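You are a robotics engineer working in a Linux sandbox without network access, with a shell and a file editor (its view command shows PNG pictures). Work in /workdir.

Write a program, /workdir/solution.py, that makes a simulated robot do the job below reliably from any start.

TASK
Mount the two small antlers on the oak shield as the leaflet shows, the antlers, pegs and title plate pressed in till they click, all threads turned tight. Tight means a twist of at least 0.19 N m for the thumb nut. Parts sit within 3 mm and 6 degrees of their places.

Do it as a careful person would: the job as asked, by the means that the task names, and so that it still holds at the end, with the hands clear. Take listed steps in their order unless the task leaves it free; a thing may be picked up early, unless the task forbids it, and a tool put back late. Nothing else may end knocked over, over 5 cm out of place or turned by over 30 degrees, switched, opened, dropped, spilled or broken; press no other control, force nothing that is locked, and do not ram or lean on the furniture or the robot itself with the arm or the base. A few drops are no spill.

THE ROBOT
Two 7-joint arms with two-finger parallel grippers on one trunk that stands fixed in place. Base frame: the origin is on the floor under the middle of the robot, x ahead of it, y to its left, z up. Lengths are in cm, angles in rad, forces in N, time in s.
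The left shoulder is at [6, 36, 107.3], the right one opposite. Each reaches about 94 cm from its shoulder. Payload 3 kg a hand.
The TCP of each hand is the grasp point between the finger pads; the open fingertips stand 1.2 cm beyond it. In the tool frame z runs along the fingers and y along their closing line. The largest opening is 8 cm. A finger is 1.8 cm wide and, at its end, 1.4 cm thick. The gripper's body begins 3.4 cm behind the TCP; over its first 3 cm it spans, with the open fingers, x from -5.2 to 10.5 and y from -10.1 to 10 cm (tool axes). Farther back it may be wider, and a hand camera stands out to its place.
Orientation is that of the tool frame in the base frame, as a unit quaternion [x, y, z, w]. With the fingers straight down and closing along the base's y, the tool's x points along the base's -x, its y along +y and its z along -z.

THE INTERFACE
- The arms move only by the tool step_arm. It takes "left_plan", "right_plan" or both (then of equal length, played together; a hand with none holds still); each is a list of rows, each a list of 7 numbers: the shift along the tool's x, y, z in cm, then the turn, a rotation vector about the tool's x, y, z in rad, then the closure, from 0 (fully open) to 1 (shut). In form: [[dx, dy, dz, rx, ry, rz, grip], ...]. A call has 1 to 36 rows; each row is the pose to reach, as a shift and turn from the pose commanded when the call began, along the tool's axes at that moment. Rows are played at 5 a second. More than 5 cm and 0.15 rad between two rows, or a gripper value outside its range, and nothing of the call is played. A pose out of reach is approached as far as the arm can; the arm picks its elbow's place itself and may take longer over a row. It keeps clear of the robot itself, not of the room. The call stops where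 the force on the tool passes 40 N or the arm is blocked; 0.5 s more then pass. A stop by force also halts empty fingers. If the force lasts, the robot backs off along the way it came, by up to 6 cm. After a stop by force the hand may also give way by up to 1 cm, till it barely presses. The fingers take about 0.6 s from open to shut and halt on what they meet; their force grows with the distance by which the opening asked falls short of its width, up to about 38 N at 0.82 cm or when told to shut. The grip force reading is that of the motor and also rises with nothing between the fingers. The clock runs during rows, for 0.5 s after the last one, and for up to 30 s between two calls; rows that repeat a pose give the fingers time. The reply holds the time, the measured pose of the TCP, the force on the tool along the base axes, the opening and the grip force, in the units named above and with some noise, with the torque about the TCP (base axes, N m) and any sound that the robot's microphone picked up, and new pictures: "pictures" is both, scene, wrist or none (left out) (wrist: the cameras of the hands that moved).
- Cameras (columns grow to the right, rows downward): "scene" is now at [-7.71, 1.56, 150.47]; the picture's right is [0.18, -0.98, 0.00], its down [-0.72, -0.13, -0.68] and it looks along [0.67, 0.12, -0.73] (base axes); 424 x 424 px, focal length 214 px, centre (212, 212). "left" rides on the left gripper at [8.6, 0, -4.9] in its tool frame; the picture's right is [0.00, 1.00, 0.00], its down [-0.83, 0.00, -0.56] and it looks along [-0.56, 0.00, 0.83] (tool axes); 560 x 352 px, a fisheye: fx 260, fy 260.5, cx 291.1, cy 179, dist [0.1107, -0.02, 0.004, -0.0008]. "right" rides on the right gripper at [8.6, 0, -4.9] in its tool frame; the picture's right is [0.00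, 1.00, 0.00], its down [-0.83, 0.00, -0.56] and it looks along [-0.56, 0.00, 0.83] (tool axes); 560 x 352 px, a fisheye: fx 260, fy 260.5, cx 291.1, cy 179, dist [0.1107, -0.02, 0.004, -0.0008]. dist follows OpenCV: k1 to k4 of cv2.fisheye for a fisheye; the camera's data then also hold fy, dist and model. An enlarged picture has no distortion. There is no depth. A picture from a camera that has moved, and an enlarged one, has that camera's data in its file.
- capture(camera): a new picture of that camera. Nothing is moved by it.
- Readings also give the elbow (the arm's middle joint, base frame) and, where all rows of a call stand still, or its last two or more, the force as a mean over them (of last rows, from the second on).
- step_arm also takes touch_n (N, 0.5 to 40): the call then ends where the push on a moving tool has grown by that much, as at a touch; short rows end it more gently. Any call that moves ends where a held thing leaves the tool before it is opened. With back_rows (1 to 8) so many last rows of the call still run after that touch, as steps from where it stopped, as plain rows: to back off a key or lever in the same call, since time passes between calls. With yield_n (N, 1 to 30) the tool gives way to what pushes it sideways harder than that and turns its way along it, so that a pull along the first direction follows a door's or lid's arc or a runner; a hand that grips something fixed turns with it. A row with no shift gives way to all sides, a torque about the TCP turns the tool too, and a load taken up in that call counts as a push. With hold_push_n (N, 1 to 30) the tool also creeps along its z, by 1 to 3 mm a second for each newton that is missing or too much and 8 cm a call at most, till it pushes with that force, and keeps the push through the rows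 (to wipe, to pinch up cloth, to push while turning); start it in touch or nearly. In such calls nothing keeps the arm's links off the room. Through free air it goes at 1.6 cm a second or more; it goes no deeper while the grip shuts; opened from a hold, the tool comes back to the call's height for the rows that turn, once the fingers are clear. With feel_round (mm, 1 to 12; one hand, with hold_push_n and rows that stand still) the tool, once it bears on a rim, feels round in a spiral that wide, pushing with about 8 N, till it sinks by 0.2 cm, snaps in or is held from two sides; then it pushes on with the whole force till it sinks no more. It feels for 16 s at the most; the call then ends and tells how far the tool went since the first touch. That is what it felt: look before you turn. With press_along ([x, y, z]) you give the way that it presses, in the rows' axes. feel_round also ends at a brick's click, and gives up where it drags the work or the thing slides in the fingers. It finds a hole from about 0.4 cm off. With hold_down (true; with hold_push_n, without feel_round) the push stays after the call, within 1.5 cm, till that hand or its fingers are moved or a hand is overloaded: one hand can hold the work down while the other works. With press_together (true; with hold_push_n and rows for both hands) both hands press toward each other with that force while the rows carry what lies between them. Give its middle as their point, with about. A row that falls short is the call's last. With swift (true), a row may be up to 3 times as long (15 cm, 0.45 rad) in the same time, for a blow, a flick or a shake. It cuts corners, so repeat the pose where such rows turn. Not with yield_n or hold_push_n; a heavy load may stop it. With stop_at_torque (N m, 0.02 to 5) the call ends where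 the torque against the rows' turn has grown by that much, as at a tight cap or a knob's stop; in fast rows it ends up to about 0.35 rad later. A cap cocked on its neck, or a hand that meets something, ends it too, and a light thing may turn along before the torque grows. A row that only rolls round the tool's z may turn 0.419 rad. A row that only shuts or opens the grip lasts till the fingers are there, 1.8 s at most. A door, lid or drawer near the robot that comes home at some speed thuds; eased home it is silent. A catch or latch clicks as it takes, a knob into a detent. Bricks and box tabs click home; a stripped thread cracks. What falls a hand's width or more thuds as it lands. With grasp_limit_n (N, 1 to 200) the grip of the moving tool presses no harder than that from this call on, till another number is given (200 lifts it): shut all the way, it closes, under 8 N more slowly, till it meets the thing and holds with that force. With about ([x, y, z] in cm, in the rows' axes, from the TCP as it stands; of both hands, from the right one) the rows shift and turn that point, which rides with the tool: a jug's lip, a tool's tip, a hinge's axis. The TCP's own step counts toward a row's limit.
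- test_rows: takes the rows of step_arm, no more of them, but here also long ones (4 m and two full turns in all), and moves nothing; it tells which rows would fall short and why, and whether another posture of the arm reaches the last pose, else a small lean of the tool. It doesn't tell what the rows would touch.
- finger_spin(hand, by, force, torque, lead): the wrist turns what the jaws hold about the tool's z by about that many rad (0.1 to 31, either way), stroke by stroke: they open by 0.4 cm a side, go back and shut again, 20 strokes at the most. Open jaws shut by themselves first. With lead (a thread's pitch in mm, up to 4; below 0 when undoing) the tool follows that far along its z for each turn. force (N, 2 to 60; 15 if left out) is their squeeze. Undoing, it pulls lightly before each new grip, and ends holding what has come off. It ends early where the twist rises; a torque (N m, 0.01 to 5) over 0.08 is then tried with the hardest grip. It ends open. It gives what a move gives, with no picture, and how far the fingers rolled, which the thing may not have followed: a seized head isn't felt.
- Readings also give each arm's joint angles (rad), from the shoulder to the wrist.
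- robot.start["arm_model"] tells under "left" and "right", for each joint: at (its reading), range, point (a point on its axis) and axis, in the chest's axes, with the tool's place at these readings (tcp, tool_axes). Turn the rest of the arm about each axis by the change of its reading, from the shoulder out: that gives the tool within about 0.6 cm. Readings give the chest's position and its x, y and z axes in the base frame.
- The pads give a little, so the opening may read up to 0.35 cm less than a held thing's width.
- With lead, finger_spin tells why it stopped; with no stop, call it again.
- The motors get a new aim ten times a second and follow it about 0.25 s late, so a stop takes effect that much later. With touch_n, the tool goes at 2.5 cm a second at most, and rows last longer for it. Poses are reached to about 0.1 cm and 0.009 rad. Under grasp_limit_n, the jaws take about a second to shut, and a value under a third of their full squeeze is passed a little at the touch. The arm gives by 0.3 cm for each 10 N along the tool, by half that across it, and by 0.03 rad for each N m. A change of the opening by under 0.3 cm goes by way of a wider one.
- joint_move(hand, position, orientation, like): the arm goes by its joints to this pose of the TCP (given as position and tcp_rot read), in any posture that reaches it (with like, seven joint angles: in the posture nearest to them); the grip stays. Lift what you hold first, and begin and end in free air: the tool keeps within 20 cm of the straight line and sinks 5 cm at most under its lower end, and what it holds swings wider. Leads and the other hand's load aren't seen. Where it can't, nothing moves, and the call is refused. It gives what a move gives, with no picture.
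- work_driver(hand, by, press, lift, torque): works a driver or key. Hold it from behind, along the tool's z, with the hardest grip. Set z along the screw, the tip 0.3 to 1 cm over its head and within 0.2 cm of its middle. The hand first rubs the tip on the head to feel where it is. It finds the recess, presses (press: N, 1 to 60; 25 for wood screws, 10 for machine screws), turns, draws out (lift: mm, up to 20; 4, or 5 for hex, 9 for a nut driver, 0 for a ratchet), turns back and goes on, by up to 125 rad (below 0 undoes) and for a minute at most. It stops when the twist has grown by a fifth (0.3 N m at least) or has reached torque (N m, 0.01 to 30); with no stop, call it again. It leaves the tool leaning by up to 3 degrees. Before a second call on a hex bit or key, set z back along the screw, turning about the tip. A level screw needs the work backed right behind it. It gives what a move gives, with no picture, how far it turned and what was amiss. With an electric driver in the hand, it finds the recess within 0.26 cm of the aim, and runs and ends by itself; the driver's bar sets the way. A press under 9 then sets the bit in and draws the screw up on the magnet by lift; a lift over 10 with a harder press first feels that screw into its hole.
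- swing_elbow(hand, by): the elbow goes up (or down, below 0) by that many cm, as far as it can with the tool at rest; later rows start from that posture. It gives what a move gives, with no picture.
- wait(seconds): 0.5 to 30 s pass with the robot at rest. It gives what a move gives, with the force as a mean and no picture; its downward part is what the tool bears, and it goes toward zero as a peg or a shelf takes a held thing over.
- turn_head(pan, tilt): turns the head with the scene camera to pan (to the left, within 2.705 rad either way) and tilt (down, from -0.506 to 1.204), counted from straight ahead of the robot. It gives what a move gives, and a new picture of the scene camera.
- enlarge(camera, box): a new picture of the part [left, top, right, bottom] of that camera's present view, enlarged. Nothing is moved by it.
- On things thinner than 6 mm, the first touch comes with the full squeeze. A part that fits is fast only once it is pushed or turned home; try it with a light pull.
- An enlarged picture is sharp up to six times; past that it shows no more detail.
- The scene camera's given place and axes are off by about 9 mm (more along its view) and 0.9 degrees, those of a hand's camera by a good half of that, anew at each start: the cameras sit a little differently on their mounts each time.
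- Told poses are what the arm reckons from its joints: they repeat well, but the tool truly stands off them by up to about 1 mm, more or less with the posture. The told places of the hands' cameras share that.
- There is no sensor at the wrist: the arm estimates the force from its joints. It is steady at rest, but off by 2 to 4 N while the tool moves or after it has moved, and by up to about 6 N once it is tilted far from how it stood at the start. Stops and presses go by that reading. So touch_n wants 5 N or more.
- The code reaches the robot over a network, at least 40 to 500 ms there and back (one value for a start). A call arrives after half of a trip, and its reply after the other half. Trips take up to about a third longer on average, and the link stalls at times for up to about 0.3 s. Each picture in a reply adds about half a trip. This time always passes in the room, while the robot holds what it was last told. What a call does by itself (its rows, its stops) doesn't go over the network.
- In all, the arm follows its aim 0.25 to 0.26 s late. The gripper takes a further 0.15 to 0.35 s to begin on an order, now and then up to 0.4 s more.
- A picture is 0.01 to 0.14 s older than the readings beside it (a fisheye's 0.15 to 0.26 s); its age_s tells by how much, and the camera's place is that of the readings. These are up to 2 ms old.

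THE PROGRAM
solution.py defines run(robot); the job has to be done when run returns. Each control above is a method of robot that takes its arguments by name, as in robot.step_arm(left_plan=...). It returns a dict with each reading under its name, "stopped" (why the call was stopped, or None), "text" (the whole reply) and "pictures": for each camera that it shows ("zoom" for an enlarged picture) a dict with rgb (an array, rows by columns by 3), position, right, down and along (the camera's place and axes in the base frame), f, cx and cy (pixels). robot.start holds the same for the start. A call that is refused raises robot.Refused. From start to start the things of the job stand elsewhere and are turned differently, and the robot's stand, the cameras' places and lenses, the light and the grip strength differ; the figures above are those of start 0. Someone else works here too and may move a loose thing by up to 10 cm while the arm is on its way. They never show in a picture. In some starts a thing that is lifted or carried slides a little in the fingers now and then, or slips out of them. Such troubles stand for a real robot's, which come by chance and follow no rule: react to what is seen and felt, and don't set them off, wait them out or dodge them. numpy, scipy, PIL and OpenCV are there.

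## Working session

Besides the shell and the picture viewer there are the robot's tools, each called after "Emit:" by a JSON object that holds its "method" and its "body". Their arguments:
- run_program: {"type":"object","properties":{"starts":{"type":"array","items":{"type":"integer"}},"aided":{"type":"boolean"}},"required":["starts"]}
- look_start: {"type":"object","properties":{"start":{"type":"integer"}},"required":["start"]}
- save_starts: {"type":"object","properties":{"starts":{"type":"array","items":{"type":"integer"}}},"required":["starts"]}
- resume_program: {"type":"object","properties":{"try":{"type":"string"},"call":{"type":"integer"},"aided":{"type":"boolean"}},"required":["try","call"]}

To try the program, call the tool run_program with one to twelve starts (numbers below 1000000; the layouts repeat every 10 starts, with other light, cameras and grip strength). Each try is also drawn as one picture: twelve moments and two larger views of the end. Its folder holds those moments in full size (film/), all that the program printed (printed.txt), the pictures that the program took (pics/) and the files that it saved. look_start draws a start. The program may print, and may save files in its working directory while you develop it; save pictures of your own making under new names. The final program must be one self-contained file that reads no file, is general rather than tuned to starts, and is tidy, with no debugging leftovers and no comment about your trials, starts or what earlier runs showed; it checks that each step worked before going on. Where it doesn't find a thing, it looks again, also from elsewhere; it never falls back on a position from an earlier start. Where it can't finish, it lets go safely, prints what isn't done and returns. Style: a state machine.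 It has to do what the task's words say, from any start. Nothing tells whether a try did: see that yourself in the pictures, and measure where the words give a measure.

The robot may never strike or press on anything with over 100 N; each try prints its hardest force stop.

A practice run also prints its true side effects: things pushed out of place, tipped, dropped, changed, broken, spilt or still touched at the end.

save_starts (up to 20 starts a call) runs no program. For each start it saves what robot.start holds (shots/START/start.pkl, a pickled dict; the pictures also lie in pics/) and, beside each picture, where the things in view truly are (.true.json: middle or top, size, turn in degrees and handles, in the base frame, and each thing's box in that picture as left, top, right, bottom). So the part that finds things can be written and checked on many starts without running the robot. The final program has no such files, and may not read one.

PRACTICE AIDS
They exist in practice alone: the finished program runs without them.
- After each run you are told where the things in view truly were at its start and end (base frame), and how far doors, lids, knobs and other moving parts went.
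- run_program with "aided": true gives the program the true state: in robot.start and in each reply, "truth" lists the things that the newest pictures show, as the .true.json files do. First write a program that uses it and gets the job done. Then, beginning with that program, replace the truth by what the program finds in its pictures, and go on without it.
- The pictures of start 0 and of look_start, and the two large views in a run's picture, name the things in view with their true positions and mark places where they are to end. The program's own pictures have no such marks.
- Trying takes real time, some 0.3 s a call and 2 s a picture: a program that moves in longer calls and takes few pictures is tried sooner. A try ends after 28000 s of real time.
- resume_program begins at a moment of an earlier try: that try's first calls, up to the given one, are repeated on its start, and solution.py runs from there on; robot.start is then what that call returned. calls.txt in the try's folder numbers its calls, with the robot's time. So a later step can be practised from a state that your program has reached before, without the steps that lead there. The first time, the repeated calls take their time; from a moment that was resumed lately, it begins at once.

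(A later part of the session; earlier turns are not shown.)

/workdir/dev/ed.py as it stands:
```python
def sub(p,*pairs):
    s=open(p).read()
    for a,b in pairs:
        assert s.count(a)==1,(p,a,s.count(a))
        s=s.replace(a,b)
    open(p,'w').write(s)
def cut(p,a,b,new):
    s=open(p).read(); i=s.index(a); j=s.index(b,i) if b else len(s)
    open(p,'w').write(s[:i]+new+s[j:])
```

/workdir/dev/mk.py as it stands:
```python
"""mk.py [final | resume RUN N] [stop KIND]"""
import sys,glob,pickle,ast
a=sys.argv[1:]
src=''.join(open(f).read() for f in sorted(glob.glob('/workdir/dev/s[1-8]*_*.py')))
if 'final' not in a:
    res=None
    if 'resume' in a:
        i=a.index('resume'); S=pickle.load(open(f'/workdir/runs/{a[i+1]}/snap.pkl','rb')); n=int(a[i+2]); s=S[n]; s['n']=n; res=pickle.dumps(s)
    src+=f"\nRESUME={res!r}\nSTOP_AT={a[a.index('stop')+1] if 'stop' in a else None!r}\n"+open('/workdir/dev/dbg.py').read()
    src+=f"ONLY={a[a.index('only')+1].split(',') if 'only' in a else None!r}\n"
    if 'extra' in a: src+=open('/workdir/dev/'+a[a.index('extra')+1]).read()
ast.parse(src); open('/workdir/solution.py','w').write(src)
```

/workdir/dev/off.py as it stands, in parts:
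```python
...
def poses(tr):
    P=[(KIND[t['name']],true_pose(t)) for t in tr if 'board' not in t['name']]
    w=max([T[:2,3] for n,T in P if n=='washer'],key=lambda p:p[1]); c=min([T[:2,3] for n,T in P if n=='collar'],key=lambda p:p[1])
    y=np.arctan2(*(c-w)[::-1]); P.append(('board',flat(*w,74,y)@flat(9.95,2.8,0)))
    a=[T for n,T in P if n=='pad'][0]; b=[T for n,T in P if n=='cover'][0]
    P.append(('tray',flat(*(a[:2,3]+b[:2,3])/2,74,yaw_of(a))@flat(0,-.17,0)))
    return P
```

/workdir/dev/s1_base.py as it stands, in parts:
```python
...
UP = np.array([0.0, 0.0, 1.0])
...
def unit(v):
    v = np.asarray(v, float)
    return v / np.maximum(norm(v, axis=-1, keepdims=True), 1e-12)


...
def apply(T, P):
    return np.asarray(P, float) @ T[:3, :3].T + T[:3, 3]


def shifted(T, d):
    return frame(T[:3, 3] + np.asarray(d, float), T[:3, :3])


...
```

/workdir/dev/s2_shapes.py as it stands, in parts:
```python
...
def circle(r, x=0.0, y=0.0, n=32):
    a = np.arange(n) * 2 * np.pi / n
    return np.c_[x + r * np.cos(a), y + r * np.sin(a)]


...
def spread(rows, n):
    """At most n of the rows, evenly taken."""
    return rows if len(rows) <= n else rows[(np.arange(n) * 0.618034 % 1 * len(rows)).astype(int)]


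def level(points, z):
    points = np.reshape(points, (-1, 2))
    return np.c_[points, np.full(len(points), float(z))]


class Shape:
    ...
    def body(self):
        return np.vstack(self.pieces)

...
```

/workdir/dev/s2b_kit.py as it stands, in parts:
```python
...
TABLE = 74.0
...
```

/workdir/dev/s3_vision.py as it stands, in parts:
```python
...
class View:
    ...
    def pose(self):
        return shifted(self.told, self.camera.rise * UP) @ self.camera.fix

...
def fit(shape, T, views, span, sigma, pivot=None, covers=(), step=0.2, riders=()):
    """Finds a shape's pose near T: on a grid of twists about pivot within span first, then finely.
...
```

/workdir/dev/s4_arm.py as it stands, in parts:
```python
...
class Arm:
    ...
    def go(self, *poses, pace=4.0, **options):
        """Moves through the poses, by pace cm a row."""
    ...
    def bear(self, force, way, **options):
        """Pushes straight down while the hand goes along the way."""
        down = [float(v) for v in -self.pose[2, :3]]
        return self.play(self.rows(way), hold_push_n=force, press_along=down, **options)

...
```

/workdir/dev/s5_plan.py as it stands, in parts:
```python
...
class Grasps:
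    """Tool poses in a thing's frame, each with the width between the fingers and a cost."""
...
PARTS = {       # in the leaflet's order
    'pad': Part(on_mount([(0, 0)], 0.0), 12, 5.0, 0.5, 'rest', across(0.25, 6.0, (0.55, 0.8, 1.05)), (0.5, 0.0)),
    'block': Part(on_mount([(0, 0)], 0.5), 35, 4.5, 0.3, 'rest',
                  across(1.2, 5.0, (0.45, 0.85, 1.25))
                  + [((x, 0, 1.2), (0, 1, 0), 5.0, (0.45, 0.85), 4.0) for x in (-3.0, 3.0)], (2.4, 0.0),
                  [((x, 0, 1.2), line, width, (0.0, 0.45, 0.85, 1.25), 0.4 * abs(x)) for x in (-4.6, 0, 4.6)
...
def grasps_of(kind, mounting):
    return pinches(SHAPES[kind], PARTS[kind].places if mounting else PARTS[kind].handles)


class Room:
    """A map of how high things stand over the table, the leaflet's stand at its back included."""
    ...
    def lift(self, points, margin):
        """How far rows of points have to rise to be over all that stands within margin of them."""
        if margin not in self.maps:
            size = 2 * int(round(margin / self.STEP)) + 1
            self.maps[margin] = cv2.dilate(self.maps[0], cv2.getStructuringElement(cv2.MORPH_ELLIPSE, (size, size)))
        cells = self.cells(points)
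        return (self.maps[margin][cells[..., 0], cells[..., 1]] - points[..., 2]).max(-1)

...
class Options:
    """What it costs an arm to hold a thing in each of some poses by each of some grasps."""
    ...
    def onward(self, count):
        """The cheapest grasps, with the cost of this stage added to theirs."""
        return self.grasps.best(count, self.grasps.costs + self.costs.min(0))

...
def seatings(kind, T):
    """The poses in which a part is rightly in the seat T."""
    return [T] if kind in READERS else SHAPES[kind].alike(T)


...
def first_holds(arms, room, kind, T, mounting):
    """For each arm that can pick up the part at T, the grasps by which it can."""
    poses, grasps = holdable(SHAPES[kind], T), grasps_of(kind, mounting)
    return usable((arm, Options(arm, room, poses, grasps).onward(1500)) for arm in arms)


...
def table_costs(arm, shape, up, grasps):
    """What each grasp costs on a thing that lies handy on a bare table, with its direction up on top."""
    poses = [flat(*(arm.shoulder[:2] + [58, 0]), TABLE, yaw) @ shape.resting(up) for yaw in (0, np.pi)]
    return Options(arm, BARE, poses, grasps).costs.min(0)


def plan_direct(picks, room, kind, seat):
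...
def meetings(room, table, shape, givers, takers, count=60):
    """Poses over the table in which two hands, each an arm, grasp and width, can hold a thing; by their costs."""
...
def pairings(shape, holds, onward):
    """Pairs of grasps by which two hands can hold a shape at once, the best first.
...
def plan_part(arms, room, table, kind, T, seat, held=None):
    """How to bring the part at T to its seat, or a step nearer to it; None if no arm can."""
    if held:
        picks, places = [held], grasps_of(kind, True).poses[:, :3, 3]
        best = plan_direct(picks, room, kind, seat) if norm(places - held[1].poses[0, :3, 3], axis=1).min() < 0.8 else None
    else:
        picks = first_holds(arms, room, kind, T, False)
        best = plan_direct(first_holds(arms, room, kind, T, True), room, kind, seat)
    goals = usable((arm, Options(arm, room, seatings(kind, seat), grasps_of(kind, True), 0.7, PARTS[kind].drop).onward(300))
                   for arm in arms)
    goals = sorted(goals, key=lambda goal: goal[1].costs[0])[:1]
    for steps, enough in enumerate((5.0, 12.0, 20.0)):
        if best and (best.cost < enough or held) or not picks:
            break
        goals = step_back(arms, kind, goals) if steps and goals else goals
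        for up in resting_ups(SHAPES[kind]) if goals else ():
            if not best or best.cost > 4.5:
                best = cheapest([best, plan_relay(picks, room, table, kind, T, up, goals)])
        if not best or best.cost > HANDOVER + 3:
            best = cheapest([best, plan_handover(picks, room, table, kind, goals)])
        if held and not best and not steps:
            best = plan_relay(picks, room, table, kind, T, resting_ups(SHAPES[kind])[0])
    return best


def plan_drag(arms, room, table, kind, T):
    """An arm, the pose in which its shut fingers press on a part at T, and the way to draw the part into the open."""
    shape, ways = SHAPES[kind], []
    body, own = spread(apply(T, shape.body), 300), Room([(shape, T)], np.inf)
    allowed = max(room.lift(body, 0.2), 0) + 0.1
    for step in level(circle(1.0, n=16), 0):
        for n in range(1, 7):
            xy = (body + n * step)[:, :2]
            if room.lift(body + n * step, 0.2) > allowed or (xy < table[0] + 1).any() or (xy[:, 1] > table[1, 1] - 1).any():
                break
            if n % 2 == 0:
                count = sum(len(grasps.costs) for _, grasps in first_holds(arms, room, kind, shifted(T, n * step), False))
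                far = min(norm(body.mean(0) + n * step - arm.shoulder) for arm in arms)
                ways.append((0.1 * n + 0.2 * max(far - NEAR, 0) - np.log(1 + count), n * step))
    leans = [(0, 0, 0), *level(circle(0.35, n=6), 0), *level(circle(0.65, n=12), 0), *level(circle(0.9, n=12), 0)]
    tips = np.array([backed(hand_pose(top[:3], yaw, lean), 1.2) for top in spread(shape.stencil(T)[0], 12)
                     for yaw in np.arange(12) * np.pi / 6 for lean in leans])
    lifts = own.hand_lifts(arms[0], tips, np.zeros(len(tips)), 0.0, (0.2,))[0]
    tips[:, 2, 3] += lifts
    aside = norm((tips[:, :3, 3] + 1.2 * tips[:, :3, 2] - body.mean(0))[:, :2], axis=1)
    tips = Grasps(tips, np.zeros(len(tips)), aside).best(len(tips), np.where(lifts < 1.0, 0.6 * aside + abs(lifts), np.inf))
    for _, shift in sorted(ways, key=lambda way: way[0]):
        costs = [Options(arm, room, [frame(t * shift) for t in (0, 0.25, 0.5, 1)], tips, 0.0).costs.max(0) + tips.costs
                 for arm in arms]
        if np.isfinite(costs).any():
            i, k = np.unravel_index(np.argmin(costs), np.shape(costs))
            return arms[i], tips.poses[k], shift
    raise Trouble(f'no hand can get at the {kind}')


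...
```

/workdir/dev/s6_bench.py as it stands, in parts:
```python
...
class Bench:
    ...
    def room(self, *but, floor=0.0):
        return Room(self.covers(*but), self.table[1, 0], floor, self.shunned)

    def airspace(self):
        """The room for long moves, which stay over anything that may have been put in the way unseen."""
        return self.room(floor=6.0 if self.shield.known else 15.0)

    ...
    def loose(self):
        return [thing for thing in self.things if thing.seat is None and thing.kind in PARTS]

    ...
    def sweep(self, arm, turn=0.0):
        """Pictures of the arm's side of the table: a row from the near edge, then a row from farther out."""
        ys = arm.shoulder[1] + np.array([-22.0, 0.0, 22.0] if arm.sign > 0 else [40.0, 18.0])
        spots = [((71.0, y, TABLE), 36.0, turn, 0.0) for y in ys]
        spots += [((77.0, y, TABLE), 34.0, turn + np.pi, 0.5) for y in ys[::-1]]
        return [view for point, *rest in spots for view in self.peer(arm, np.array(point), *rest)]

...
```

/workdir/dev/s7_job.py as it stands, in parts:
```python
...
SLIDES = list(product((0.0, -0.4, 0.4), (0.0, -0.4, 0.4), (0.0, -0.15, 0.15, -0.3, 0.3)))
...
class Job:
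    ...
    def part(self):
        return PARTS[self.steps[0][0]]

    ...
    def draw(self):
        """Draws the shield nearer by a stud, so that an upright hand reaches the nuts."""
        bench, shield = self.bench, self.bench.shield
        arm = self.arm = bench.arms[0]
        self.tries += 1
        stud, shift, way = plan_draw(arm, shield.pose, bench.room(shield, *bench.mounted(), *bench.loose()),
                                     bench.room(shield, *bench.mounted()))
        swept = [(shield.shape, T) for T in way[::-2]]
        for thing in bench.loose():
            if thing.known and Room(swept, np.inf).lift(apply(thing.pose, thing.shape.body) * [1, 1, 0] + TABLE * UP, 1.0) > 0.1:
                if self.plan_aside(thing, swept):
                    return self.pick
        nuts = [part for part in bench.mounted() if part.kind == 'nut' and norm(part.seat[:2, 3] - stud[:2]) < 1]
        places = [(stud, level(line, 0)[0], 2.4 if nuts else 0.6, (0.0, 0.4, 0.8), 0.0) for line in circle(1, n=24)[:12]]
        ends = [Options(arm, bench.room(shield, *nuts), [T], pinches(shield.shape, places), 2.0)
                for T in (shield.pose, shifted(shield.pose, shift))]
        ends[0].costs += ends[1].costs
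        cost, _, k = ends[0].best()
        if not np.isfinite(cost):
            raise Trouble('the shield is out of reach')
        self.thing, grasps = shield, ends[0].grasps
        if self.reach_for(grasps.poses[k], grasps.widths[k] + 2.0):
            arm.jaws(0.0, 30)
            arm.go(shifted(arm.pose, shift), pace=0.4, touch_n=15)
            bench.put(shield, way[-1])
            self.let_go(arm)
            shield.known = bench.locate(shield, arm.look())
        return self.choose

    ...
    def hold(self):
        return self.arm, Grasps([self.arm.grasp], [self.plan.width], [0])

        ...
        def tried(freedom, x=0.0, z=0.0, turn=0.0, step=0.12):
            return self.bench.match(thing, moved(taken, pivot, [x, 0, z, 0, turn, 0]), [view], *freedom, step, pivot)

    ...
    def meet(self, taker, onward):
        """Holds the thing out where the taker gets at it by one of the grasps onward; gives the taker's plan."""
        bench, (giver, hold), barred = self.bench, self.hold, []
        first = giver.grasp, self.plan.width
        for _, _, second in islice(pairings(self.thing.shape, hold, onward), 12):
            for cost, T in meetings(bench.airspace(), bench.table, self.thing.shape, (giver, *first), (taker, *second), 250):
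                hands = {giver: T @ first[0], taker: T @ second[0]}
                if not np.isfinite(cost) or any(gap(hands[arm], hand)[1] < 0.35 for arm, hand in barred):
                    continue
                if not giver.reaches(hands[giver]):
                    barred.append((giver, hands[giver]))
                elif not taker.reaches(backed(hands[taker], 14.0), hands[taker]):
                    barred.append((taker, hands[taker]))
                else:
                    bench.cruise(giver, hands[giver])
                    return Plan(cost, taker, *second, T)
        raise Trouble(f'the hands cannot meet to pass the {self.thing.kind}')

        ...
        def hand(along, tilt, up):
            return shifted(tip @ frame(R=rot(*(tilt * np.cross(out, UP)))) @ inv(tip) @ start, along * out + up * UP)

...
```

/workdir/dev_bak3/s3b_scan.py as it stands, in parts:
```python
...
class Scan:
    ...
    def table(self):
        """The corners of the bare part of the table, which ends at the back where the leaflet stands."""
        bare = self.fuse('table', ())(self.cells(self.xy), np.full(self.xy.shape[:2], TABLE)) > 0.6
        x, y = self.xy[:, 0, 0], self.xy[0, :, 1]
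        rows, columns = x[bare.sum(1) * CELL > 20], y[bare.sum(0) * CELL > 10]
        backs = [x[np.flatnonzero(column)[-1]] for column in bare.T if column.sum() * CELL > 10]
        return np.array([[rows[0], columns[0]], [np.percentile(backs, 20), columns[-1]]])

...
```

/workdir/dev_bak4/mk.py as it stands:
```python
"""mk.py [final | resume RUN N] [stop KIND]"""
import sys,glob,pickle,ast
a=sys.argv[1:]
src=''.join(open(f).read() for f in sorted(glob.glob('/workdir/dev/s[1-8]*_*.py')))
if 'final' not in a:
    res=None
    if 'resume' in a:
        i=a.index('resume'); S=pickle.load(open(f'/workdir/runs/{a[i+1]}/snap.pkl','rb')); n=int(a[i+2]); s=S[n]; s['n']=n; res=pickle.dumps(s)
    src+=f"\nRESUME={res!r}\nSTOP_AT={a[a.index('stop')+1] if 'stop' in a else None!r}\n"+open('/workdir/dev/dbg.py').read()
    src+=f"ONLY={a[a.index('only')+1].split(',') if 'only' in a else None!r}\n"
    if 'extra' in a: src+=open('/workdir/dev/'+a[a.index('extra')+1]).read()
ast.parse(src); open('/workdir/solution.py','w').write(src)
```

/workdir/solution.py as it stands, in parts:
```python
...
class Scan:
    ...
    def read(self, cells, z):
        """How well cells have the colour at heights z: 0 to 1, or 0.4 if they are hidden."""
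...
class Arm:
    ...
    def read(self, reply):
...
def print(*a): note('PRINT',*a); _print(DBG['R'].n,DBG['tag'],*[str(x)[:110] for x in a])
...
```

Emit:
{"method": "run_program", "body": {"starts": [65], "aided": true}}

```text
start 65: the program ran to its end; ended at 20 s after 27 calls; force stops 0; side effects: none; picture: runs/046_start65/film.png
truly, at the start (base frame, cm): oak shield middle [74.5, 17.2, 77.5], turned -90.0 degrees; backing pad middle [61.1, 41.2, 75.8], turned -89.0 degrees; walnut block middle [79.3, 44.6, 75.7], turned -92.0 degrees; leather cover middle [70.1, 41.3, 75.8], turned -89.0 degrees; thick washer middle [61.5, -1.2, 76.5], turned -176.0 degrees; thick washer middle [61.9, -7.0, 76.5], turned -176.0 degrees; brass collar middle [62.4, -13.7, 76.6], turned -176.0 degrees; brass collar middle [62.9, -20.5, 76.6], turned -176.0 degrees; thumb nut middle [55.2, -23.7, 74.8], turned 144.0 degrees; thumb nut middle [74.8, -10.2, 74.8], turned 87.0 degrees; forked antler middle [91.3, 43.3, 74.9], turned -172.0 degrees; three-point antler middle [87.3, -15.3, 74.8], turned -8.0 degrees; title plate middle [64.3, -27.1, 74.8], turned 175.0 degrees; hanging peg middle [57.2, 22.2, 76.9], turned -20.0 degrees; hanging peg middle [78.1, 0.3, 76.9], turned 86.0 degrees; hanging peg middle [82.5, -0.9, 76.9], turned -85.0 degrees
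truly, at the end (base frame, cm): oak shield middle [74.5, 17.2, 77.5], turned -90.0 degrees; backing pad middle [61.1, 41.2, 75.8], turned -89.0 degrees; walnut block middle [79.3, 44.6, 75.7], turned -92.0 degrees; leather cover middle [70.1, 41.3, 75.8], turned -89.0 degrees; thick washer middle [61.5, -1.2, 76.5], turned -176.0 degrees; thick washer middle [61.9, -7.0, 76.5], turned -176.0 degrees; brass collar middle [62.4, -13.7, 76.6], turned -176.0 degrees; brass collar middle [62.9, -20.5, 76.6], turned -176.0 degrees; thumb nut middle [55.2, -23.7, 74.8], turned 144.0 degrees; thumb nut middle [74.8, -10.2, 74.8], turned 87.0 degrees; forked antler middle [91.3, 43.3, 74.9], turned -172.0 degrees; three-point antler middle [87.3, -15.3, 74.8], turned -8.0 degrees; title plate middle [64.3, -27.1, 74.8], turned 175.0 degrees; hanging peg middle [57.2, 22.2, 76.9], turned -20.0 degrees; hanging peg middle [78.1, 0.3, 76.9], turned 86.0 degrees; hanging peg middle [82.5, -0.9, 76.9], turned -85.0 degrees
real 24 pics 0
```

```bash
cd /workdir; grep -E "plan|PRINT" runs/046_start65/trace.txt | cut -c1-200; grep REACH runs/046_start65/trace.txt | cut -c1-200 | head -24; cat runs/046_start65/joints.txt
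```

```text
 198 plan right [-0.21 -0.   -1.55] [0.42 0.   0.91]
 201 REACH right [65.09 -9.72 90.89] [-0.38  0.9  -0.22] [-0.13  0.18  0.97] -1.35 34 right hand would fall short: row 29, 30, 31, 32, 33, 34 (row 29: joint 2, 7 at its end (1 is at the shoulder); sho
 202 REACH right [ 64.33 -10.01  90.89] [-0.    0.98 -0.22] [-0.05  0.22  0.97] -1.83 34 right hand would fall short: row 26, 27, 28, 29, 30, 31, 32, 33, 34 (row 26: joint 5, 6 at its end (1 is at the
 203 REACH right [65.31 -9.62 92.28] [-0.28  0.94 -0.19] [-0.58 -0.    0.82] -0.93 30 every row is in reach
 204 REACH left [62.69 -6.38 92.92] [ 0.48 -0.86 -0.19] [ 0.85  0.51 -0.12] -1.48 30 left hand would fall short: row 29, 30 (row 29: the arm would meet the other arm; short by 3.6 cm and 0.0 rad; no c
 205 REACH right [64.79 -9.85 91.93] [-0.48  0.85 -0.19] [0.32 0.38 0.87] -1.77 19 right hand would fall short: row 15, 16, 17, 18, 19 (row 15: joint 2, 7 at its end (1 is at the shoulder); short by 0
 206 REACH right [64.89 -9.51 92.06] [-0.44  0.89  0.07] [ 0.16 -0.    0.99] -1.46 34 right hand would fall short: row 27, 28, 29, 30, 31, 32, 33, 34 (row 27: joint 2, 7 at its end (1 is at the should
 207 REACH right [64.47 -9.78 91.87] [0.06 0.99 0.08] [-0.3  -0.06  0.95] -1.65 35 right hand would fall short: row 28, 29, 30, 31, 32, 33, 34, 35 (row 28: joint 5, 6 at its end (1 is at the shoulder)
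 208 REACH right [65.18 -9.45 92.22] [-0.34  0.94  0.08] [-0.31 -0.19  0.93] -1.08 33 right hand would fall short: row 30, 31, 32, 33 (row 30: joint 6 at its end (1 is at the shoulder); short by 0.1 c
 209 REACH right [ 64.57 -10.01  92.28] [ 0.11  0.98 -0.19] [-0.53  0.22  0.82] -1.45 31 right hand would fall short: row 27, 28, 29, 30, 31 (row 27: joint 5, 6 at its end (1 is at the shoulder); shor
 210 REACH right [ 64.01 -10.01  91.93] [-0.11  0.98 -0.19] [0.44 0.22 0.87] -2.21 19 right hand would fall short: row 13, 14, 15, 16, 17, 18, 19 (row 13: joint 2, 7 at its end (1 is at the shoulder);
 211 REACH right [64.18 -9.73 92.07] [-0.06  0.99  0.08] [ 0.2  -0.07  0.98] -1.99 20 right hand would fall short: row 14, 15, 16, 17, 18, 19, 20 (row 14: joint 5, 6 at its end (1 is at the shoulder);
 212 REACH right [65.23 -9.71 95.6 ] [-0.31  0.82 -0.49] [-0.42  0.34  0.84] -1.27 29 right hand would fall short: row 27, 28, 29 (row 27: joint 2, 7 at its end (1 is at the shoulder); short by 0.2 cm
 213 REACH right [ 64.18 -10.1   94.99] [-0.06  0.87 -0.49] [0.2  0.49 0.85] -2.13 18 right hand would fall short: row 14, 15, 16, 17, 18 (row 14: joint 2, 7 at its end (1 is at the shoulder); short b
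 214 REACH right [64.97 -9.88 95.16] [-0.42  0.77 -0.48] [0.05 0.55 0.84] -1.71 33 right hand would fall short: row 27, 28, 29, 30, 31, 32, 33 (row 27: joint 2, 7 at its end (1 is at the shoulder); sh
 215 REACH right [ 64.47 -10.05  96.03] [ 0.06  0.87 -0.49] [-0.3   0.48  0.82] -1.73 33 right hand would fall short: row 28, 29, 30, 31, 32, 33 (row 28: joint 2, 7 at its end (1 is at the shoulder); 
 216 REACH right [65.39 -9.59 93.37] [-0.2   0.97 -0.11] [-0.89 -0.14  0.44] -0.49 26 every row is in reach
 217 REACH left [62.61 -6.41 93.36] [ 0.56 -0.82 -0.11] [0.79 0.48 0.39] -1.85 34 left hand would fall short: row 27, 28, 29, 30, 31, 32, 33, 34 (row 27: joint 2, 5 at its end (1 is at the shoulder); 
 218 REACH right [64.58 -9.64 94.5 ] [-0.53  0.84  0.12] [0.56 0.24 0.8 ] -1.88 20 right hand would fall short: row 14, 15, 16, 17, 18, 19, 20 (row 14: joint 2, 7 at its end (1 is at the shoulder); sh
 219 REACH right [65.37 -9.56 97.09] [-0.22  0.87 -0.44] [-0.79  0.1   0.6 ] -0.81 25 every row is in reach
 220 REACH left [62.63 -6.44 96.33] [ 0.53 -0.84  0.12] [0.85 0.53 0.03] -1.55 35 left hand would fall short: row 28, 29, 30, 31, 32, 33, 34, 35 (row 28: joint 2, 6 at its end (1 is at the shoulder); 
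 221 REACH right [64.48 -9.97 93.02] [-0.56  0.82 -0.11] [0.67 0.52 0.53] -2.21 19 right hand would fall short: row 13, 14, 15, 16, 17, 18, 19 (row 13: joint 2, 7 at its end (1 is at the shoulder); sh
 222 REACH right [63.53 -9.98 90.89] [ 0.38  0.9  -0.22] [0.04 0.22 0.97] -2.46 35 every row is in reach
 223 REACH left [64.47 -6.02 92.03] [-0.38 -0.9  -0.22] [ 0.78 -0.18 -0.6 ] -2.43 33 every row is in reach
199  step_arm l [ 0.07 -0.54 -0.07  2.71 -0.05  0.98  0.04] [ 41.99  36.01 103.23]
200  step_arm r [ 0.09  0.87  0.41  1.39 -0.26  0.8  -1.83] [75.35 -4.77 87.29]
224  step_arm r [-0.17  0.44  0.61  1.95  0.94  0.4  -0.5 ] [69.13 -7.6  98.39]
225  step_arm r [-0.45  0.59  0.73  2.13  1.84  0.79  0.34] [ 63.58 -10.01  91.23]
```

```bash
cd /workdir; cp -r dev dev_bak6; python3 dev/mk.py final; wc solution.py; awk 'length>120{print FILENAME": "FNR": "length}' dev/s[1-7]*.py | wc -l; awk 'length>120{print FILENAME":"FNR": "$0}' dev/s[1-7]*.py | cut -c1-200; cat > dev/lint.py <<'E'
import ast,re,collections
src=open('/workdir/solution.py').read(); t=ast.parse(src)
words=collections.Counter(re.findall(r'[A-Za-z_]\w*',src))
for n in ast.walk(t):
    if isinstance(n,(ast.FunctionDef,ast.ClassDef)) and words[n.name]<2 and not n.name.startswith('__'): print('unused def',n.name)
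    if isinstance(n,(ast.Import,ast.ImportFrom)):
        for a in n.names:
            if words[(a.asname or a.name)]<2: print('unused import',a.name)
    if isinstance(n,ast.FunctionDef):
        st={x.id for x in ast.walk(n) if isinstance(x,ast.Name) and isinstance(x.ctx,ast.Store)}|{a.arg for a in n.args.args}
        ld={x.id for x in ast.walk(n) if isinstance(x,ast.Name) and isinstance(x.ctx,ast.Load)}
        for v in st-ld-{'_','self'}: print('unused var',n.name,v)
    if isinstance(n,ast.Attribute) and isinstance(n.ctx,ast.Store) and words[n.attr]<2: print('unused attr',n.attr)
for n in t.body:
    if isinstance(n,ast.Assign):
        for x in ast.walk(n):
            if isinstance(x,ast.Name) and isinstance(x.ctx,ast.Store) and words[x.id]<2: print('unused const',x.id)
import builtins
defined={x.id for x in ast.walk(t) if isinstance(x,ast.Name) and isinstance(x.ctx,ast.Store)}|{a.arg for x in ast.walk(t) if isinstance(x,ast.arguments) for a in x.args+x.kwonlyargs+[y for y in (x.vararg,x.kwarg) if y]}|{x.name for x in ast.walk(t) if isinstance(x,(ast.FunctionDef,ast.ClassDef,ast.ExceptHandler))}|{(a.asname or a.name) for x in ast.walk(t) if isinstance(x,(ast.Import,ast.ImportFrom)) for a in x.names}|set(dir(builtins))
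print('undefined',{x.id for x in ast.walk(t) if isinstance(x,ast.Name) and isinstance(x.ctx,ast.Load)}-defined)
E
python3 dev/lint.py; sed -n 1,90p dev/s1_base.py
```

```text
  2490  15908 125404 solution.py
25
dev/s2_shapes.py:51:         self.edges = np.zeros((0, 14))      # point, tangent, both faces' normals, weight with and without the first in view
dev/s2_shapes.py:103:         self.edges = np.vstack([self.edges, np.c_[p, np.tile(np.r_[unit(b - a), first, second, weight, weight], (n, 1))]])
dev/s2b_kit.py:147:     s.edges = np.vstack([s.edges, np.c_[burr * out + 0.25 * UP, np.cross(UP, out), unit(out - 2 * UP), unit(out + 0.7 * UP),
dev/s3_vision.py:6: BRASS = [((1.55, 0.37, -0.1), (0.25, 0.07, 0.5)), ((2.15, 0.54, -0.7), (0.3, 0.09, 0.4)), ((1.3, 0.3, 0.8), (0.2, 0.06, 0.3))]
dev/s5_plan.py:109:     handles = round_beam(side, ((1.5, 0.3), (2.0, 0.2), (2.5, 0.2), (3.0, 0.4), (3.5, 1.0), (5.0, 6.0)), (0.1, 0.4, 0.65))
dev/s5_plan.py:291:         return usable((arm, grasps.best(50, grasps.costs, table_costs(arm, shape, up, grasps))) for arm, grasps in holds)
dev/s5_plan.py:352:     for i, k in zip(*np.unravel_index(np.r_[order[:300], order[np.sort(spread(np.arange(300, len(order)), 2500))]], costs.shape)):
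dev/s5_plan.py:389:         best = plan_direct(picks, room, kind, seat) if norm(places - held[1].poses[0, :3, 3], axis=1).min() < 0.8 else None
dev/s5_plan.py:393:     goals = usable((arm, Options(arm, room, seatings(kind, seat), grasps_of(kind, True), 0.7, PARTS[kind].drop).onward(300))
dev/s5_plan.py:418:             if room.lift(body + n * step, 0.2) > allowed or (xy < table[0] + 1).any() or (xy[:, 1] > table[1, 1] - 1).any():
dev/s5_plan.py:421:                 count = sum(len(grasps.costs) for _, grasps in first_holds(arms, room, kind, shifted(T, n * step), False))
dev/s5_plan.py:430:     tips = Grasps(tips, np.zeros(len(tips)), aside).best(len(tips), np.where(lifts < 1.0, 0.6 * aside + abs(lifts), np.inf))
dev/s6_bench.py:138:         return fit(thing.shape, T, views, span, sigma, pivot, covers, step, [(part.shape, part.seat) for part in riders])
dev/s6_bench.py:225:             if len(places) < 6 and all(norm(apply(T, shape.middle) - apply(other, shape.middle)) > 2.5 for other in places):
dev/s6_bench.py:228:             fits = [self.match(thing, T, self.best_views(thing, T, views), [6, 6, 0, 0, 0, 0.2], [2, 2, 0.5, 0.1, 0.1, 0.3], 0.3)
dev/s6_bench.py:304:         return any(find(thing, [view for arm in self.arms for view in self.sweep(arm, turn)], bounds) for turn in (0.0, 1.3))
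dev/s7_job.py:131:             if thing.known and Room(swept, np.inf).lift(apply(thing.pose, thing.shape.body) * [1, 1, 0] + TABLE * UP, 1.0) > 0.1:
dev/s7_job.py:135:         places = [(stud, level(line, 0)[0], 2.4 if nuts else 0.6, (0.0, 0.4, 0.8), 0.0) for line in circle(1, n=24)[:12]]
dev/s7_job.py:159:         arm.bear(4.0, [shifted(arm.pose, t * shift) for t in np.r_[0, 0, 0, np.linspace(0, 1, 2 + int(4 * norm(shift)))]])
dev/s7_job.py:247:             fits += [(0.03 + 0.1 * norm([x, z, 3 * turn]), tried(hold, x, z, turn, 0.1)) for x, z, turn in SLIDES if bent]
dev/s7_job.py:277:             for cost, T in meetings(bench.airspace(), bench.table, self.thing.shape, (giver, *first), (taker, *second), 250):
dev/s7_job.py:339:             if not arm.go(shifted(hand, -0.3 * UP), pace=0.12, touch_n=5)['stopped'] or arm.pose[2, 3] < hand[2, 3] - 0.1:
dev/s7_job.py:354:         options = Options(self.arm, self.bench.room(), seatings(thing.kind, seat), self.hold[1], 0.7, self.part.drop + 0.25)
dev/s7_job.py:448:         """Takes the held part off its seat, and gives a picture. On both studs it is levelled first, as it would jam."""
dev/s7_job.py:560:         """Tries again with what the hand still holds, or lays it down; else backs off and counts the thing as missing."""
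undefined set()
import re
from contextlib import suppress
from functools import cached_property, lru_cache
from itertools import chain, islice, product

import numpy as np
import cv2
from numpy.linalg import norm
from scipy.interpolate import CubicSpline
from scipy.ndimage import distance_transform_edt, maximum_filter
from scipy.optimize import least_squares
from scipy.spatial import ConvexHull
from scipy.spatial.transform import Rotation

# ---------------------------------------------------------------- geometry

UP = np.array([0.0, 0.0, 1.0])
DOWN = np.diag([-1.0, 1.0, -1.0])


def unit(v):
    v = np.asarray(v, float)
    return v / np.maximum(norm(v, axis=-1, keepdims=True), 1e-12)


def rot(x=0.0, y=0.0, z=0.0):
    return cv2.Rodrigues(np.array([x, y, z], float))[0]


def rotvec(R):
    return Rotation.from_matrix(R).as_rotvec()


def frame(p=(0, 0, 0), R=np.eye(3)):
    T = np.eye(4)
    T[:3, :3], T[:3, 3] = R, p
    return T


def flat(x, y, z, yaw=0.0):
    return frame((x, y, z), rot(z=yaw))


def twist(v):
    return frame(v[:3], rot(*v[3:]))


def inv(T):
    return frame(-T[:3, :3].T @ T[:3, 3], T[:3, :3].T)


def apply(T, P):
    return np.asarray(P, float) @ T[:3, :3].T + T[:3, 3]


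def shifted(T, d):
    return frame(T[:3, 3] + np.asarray(d, float), T[:3, :3])


def backed(hand, by):
    return hand @ flat(0, 0, -by)


def yaw_of(T):
    return float(np.arctan2(T[1, 0], T[0, 0]))


def tilt_of(T):
    return float(np.arccos(np.clip(T[2, 2], -1, 1)))


def lying(T, z):
    """The pose T made level at the height z."""
    return flat(T[0, 3], T[1, 3], z, yaw_of(T))


def wrap(a):
    return (a + np.pi) % (2 * np.pi) - np.pi


def swing(a, b):
    """The smallest rotation that takes direction a to direction b."""
    axis = np.cross(a, b)
    return rot(*(unit(axis) * np.arctan2(norm(axis), np.dot(a, b))))


def gap(A, B):
    """Distance and angle between two poses."""
    return norm(A[:3, 3] - B[:3, 3]), norm(rotvec(A[:3, :3].T @ B[:3, :3]))
```

```bash
cd /workdir/dev; python3 - <<'E'
from ed import *
sub('s2_shapes.py',
("        self.edges = np.zeros((0, 14))      # point, tangent, both faces' normals, weight with and without the first in view\n",
 "        # each edge: point, tangent, both faces' normals, weight with and without the first face in view\n        self.edges = np.zeros((0, 14))\n"),
("        self.edges = np.vstack([self.edges, np.c_[p, np.tile(np.r_[unit(b - a), first, second, weight, weight], (n, 1))]])",
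 "        rest = np.r_[unit(b - a), first, second, weight, weight]\n        self.edges = np.vstack([self.edges, np.c_[p, np.tile(rest, (n, 1))]])"))
sub('s3_vision.py',("((2.15, 0.54, -0.7), (0.3, 0.09, 0.4)), ((1.3","((2.15, 0.54, -0.7), (0.3, 0.09, 0.4)),\n         ((1.3"))
sub('s5_plan.py',
("(3.5, 1.0), (5.0, 6.0)), (0.1, 0.4, 0.65))","(3.5, 1.0), (5.0, 6.0)),\n                         (0.1, 0.4, 0.65))"),
("table_costs(arm, shape, up, grasps))) for arm, grasps in holds)","table_costs(arm, shape, up, grasps)))\n                      for arm, grasps in holds)"),
("    for i, k in zip(*np.unravel_index(np.r_[order[:300], order[np.sort(spread(np.arange(300, len(order)), 2500))]], costs.shape)):",
 "    order = np.r_[order[:300], order[np.sort(spread(np.arange(300, len(order)), 2500))]]\n    for i, k in zip(*np.unravel_index(order, costs.shape)):"),
("""        picks, places = [held], grasps_of(kind, True).poses[:, :3, 3]
        best = plan_direct(picks, room, kind, seat) if norm(places - held[1].poses[0, :3, 3], axis=1).min() < 0.8 else None
""","""        picks, off = [held], norm(mounting.poses[:, :3, 3] - held[1].poses[0, :3, 3], axis=1).min()
        best = plan_direct(picks, room, kind, seat) if off < 0.8 else None
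"""),
('''None if no arm can."""
    if held:''','''None if no arm can."""
    mounting = grasps_of(kind, True)
    if held:'''),
("seatings(kind, seat), grasps_of(kind, True), 0.7, PARTS[kind].drop).onward(300))","seatings(kind, seat), mounting, 0.7, PARTS[kind].drop).onward(300))"),
("""            xy = (body + n * step)[:, :2]
            if room.lift(body + n * step, 0.2) > allowed or (xy < table[0] + 1).any() or (xy[:, 1] > table[1, 1] - 1).any():
                break
            if n % 2 == 0:
                count = sum(len(grasps.costs) for _, grasps in first_holds(arms, room, kind, shifted(T, n * step), False))
                far = min(norm(body.mean(0) + n * step - arm.shoulder) for arm in arms)
""","""            there = body + n * step
            outside = (there[:, :2] < table[0] + 1).any() or (there[:, 1] > table[1, 1] - 1).any()
            if outside or room.lift(there, 0.2) > allowed:
                break
            if n % 2 == 0:
                holds = first_holds(arms, room, kind, shifted(T, n * step), False)
                count = sum(len(grasps.costs) for _, grasps in holds)
                far = min(norm(there.mean(0) - arm.shoulder) for arm in arms)
"""),
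("    tips = Grasps(tips, np.zeros(len(tips)), aside).best(len(tips), np.where(lifts < 1.0, 0.6 * aside + abs(lifts), np.inf))",
 "    costs = np.where(lifts < 1.0, 0.6 * aside + abs(lifts), np.inf)\n    tips = Grasps(tips, np.zeros(len(tips)), costs).best(len(tips), costs)"))
sub('s6_bench.py',
("        return fit(thing.shape, T, views, span, sigma, pivot, covers, step, [(part.shape, part.seat) for part in riders])",
 "        riders = [(part.shape, part.seat) for part in riders]\n        return fit(thing.shape, T, views, span, sigma, pivot, covers, step, riders)"),
("            if len(places) < 6 and all(norm(apply(T, shape.middle) - apply(other, shape.middle)) > 2.5 for other in places):",
 "            middle = apply(T, shape.middle)\n            if len(places) < 6 and all(norm(middle - apply(other, shape.middle)) > 2.5 for other in places):"),
("[6, 6, 0, 0, 0, 0.2], [2, 2, 0.5, 0.1, 0.1, 0.3], 0.3)","[6, 6, 0, 0, 0, 0.2],\n                               [2, 2, 0.5, 0.1, 0.1, 0.3], 0.3)"),
("for view in self.sweep(arm, turn)], bounds) for turn in (0.0, 1.3))","for view in self.sweep(arm, turn)], bounds)\n                   for turn in (0.0, 1.3))"))
sub('s7_job.py',
("""        for thing in bench.loose():
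            if thing.known and Room(swept, np.inf).lift(apply(thing.pose, thing.shape.body) * [1, 1, 0] + TABLE * UP, 1.0) > 0.1:
""","""        track = Room(swept, np.inf)
        for thing in bench.loose():
            if thing.known and track.lift(level(apply(thing.pose, thing.shape.body)[:, :2], TABLE), 1.0) > 0.1:
"""),
("        places = [(stud, level(line, 0)[0], 2.4 if nuts else 0.6, (0.0, 0.4, 0.8), 0.0) for line in circle(1, n=24)[:12]]",
 "        places = [(stud, line, 2.4 if nuts else 0.6, (0.0, 0.4, 0.8), 0.0) for line in level(circle(1, n=24)[:12], 0)]"),
("        arm.bear(4.0, [shifted(arm.pose, t * shift) for t in np.r_[0, 0, 0, np.linspace(0, 1, 2 + int(4 * norm(shift)))]])",
 "        way = [shifted(arm.pose, t * shift) for t in np.linspace(0, 1, 2 + int(4 * norm(shift)))]\n        arm.bear(4.0, [arm.pose] * 3 + way)"),
("tried(hold, x, z, turn, 0.1)) for x, z, turn in SLIDES if bent]","tried(hold, x, z, turn, 0.1))\n                     for x, z, turn in SLIDES if bent]"),
("""        first = giver.grasp, self.plan.width
        for _, _, second in islice(pairings(self.thing.shape, hold, onward), 12):
            for cost, T in meetings(bench.airspace(), bench.table, self.thing.shape, (giver, *first), (taker, *second), 250):
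""","""        shape, first = self.thing.shape, (giver.grasp, self.plan.width)
        for _, _, second in islice(pairings(shape, hold, onward), 12):
            for cost, T in meetings(bench.airspace(), bench.table, shape, (giver, *first), (taker, *second), 250):
"""),
("            if not arm.go(shifted(hand, -0.3 * UP), pace=0.12, touch_n=5)['stopped'] or arm.pose[2, 3] < hand[2, 3] - 0.1:",
 "            touched = arm.go(shifted(hand, -0.3 * UP), pace=0.12, touch_n=5)['stopped']\n            if not touched or arm.pose[2, 3] < hand[2, 3] - 0.1:"),
("        options = Options(self.arm, self.bench.room(), seatings(thing.kind, seat), self.hold[1], 0.7, self.part.drop + 0.25)",
 "        arm, hold = self.hold\n        options = Options(arm, self.bench.room(), seatings(thing.kind, seat), hold, 0.7, self.part.drop + 0.25)"),
("Takes the held part off its seat, and gives a picture. On both studs it is levelled first, as it would jam.","Takes the held part off its seat, and gives a picture. One on the studs is levelled first, or it jams."),
("Tries again with what the hand still holds, or lays it down; else backs off and counts the thing as missing.","Tries again with what is still held, or lays it down; else backs off and counts the thing as missing."))
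E
sed -n 143,150p s2b_kit.py; grep -n -A3 "^def level" s2_shapes.py
```

```text
        corner = h * (a + b)
        s.line(corner - length * UP, corner, a, b, 2.0, 20)
        s.line(corner - length * UP, h * (a - b) - length * UP, a, -UP, 2.0, 10)
    out = level(circle(1, n=48), 0)
    s.edges = np.vstack([s.edges, np.c_[burr * out + 0.25 * UP, np.cross(UP, out), unit(out - 2 * UP), unit(out + 0.7 * UP),
                                        np.ones((len(out), 2))]])
    s.balls = np.vstack([s.balls, [(x, y, 0.35, 0.38) for x, y in circle(1.05, n=20)], [(0, 0, 0.6, 0.7)]])
    s.prism(oblong(h, h), -length, 0)
40:def level(points, z):
41-    points = np.reshape(points, (-1, 2))
42-    return np.c_[points, np.full(len(points), float(z))]
43-
```

```bash
cd /workdir/dev; python3 - <<'E'
from ed import *
sub('s2b_kit.py',("unit(out - 2 * UP), unit(out + 0.7 * UP),\n                                        np.ones(","unit(out - 2 * UP),\n                                        unit(out + 0.7 * UP), np.ones("))
E
cd ..; python3 dev/mk.py final; python3 dev/lint.py; awk 'length>120' solution.py | wc -l; python3 dev/mk.py
```

```text
undefined set()
0
```

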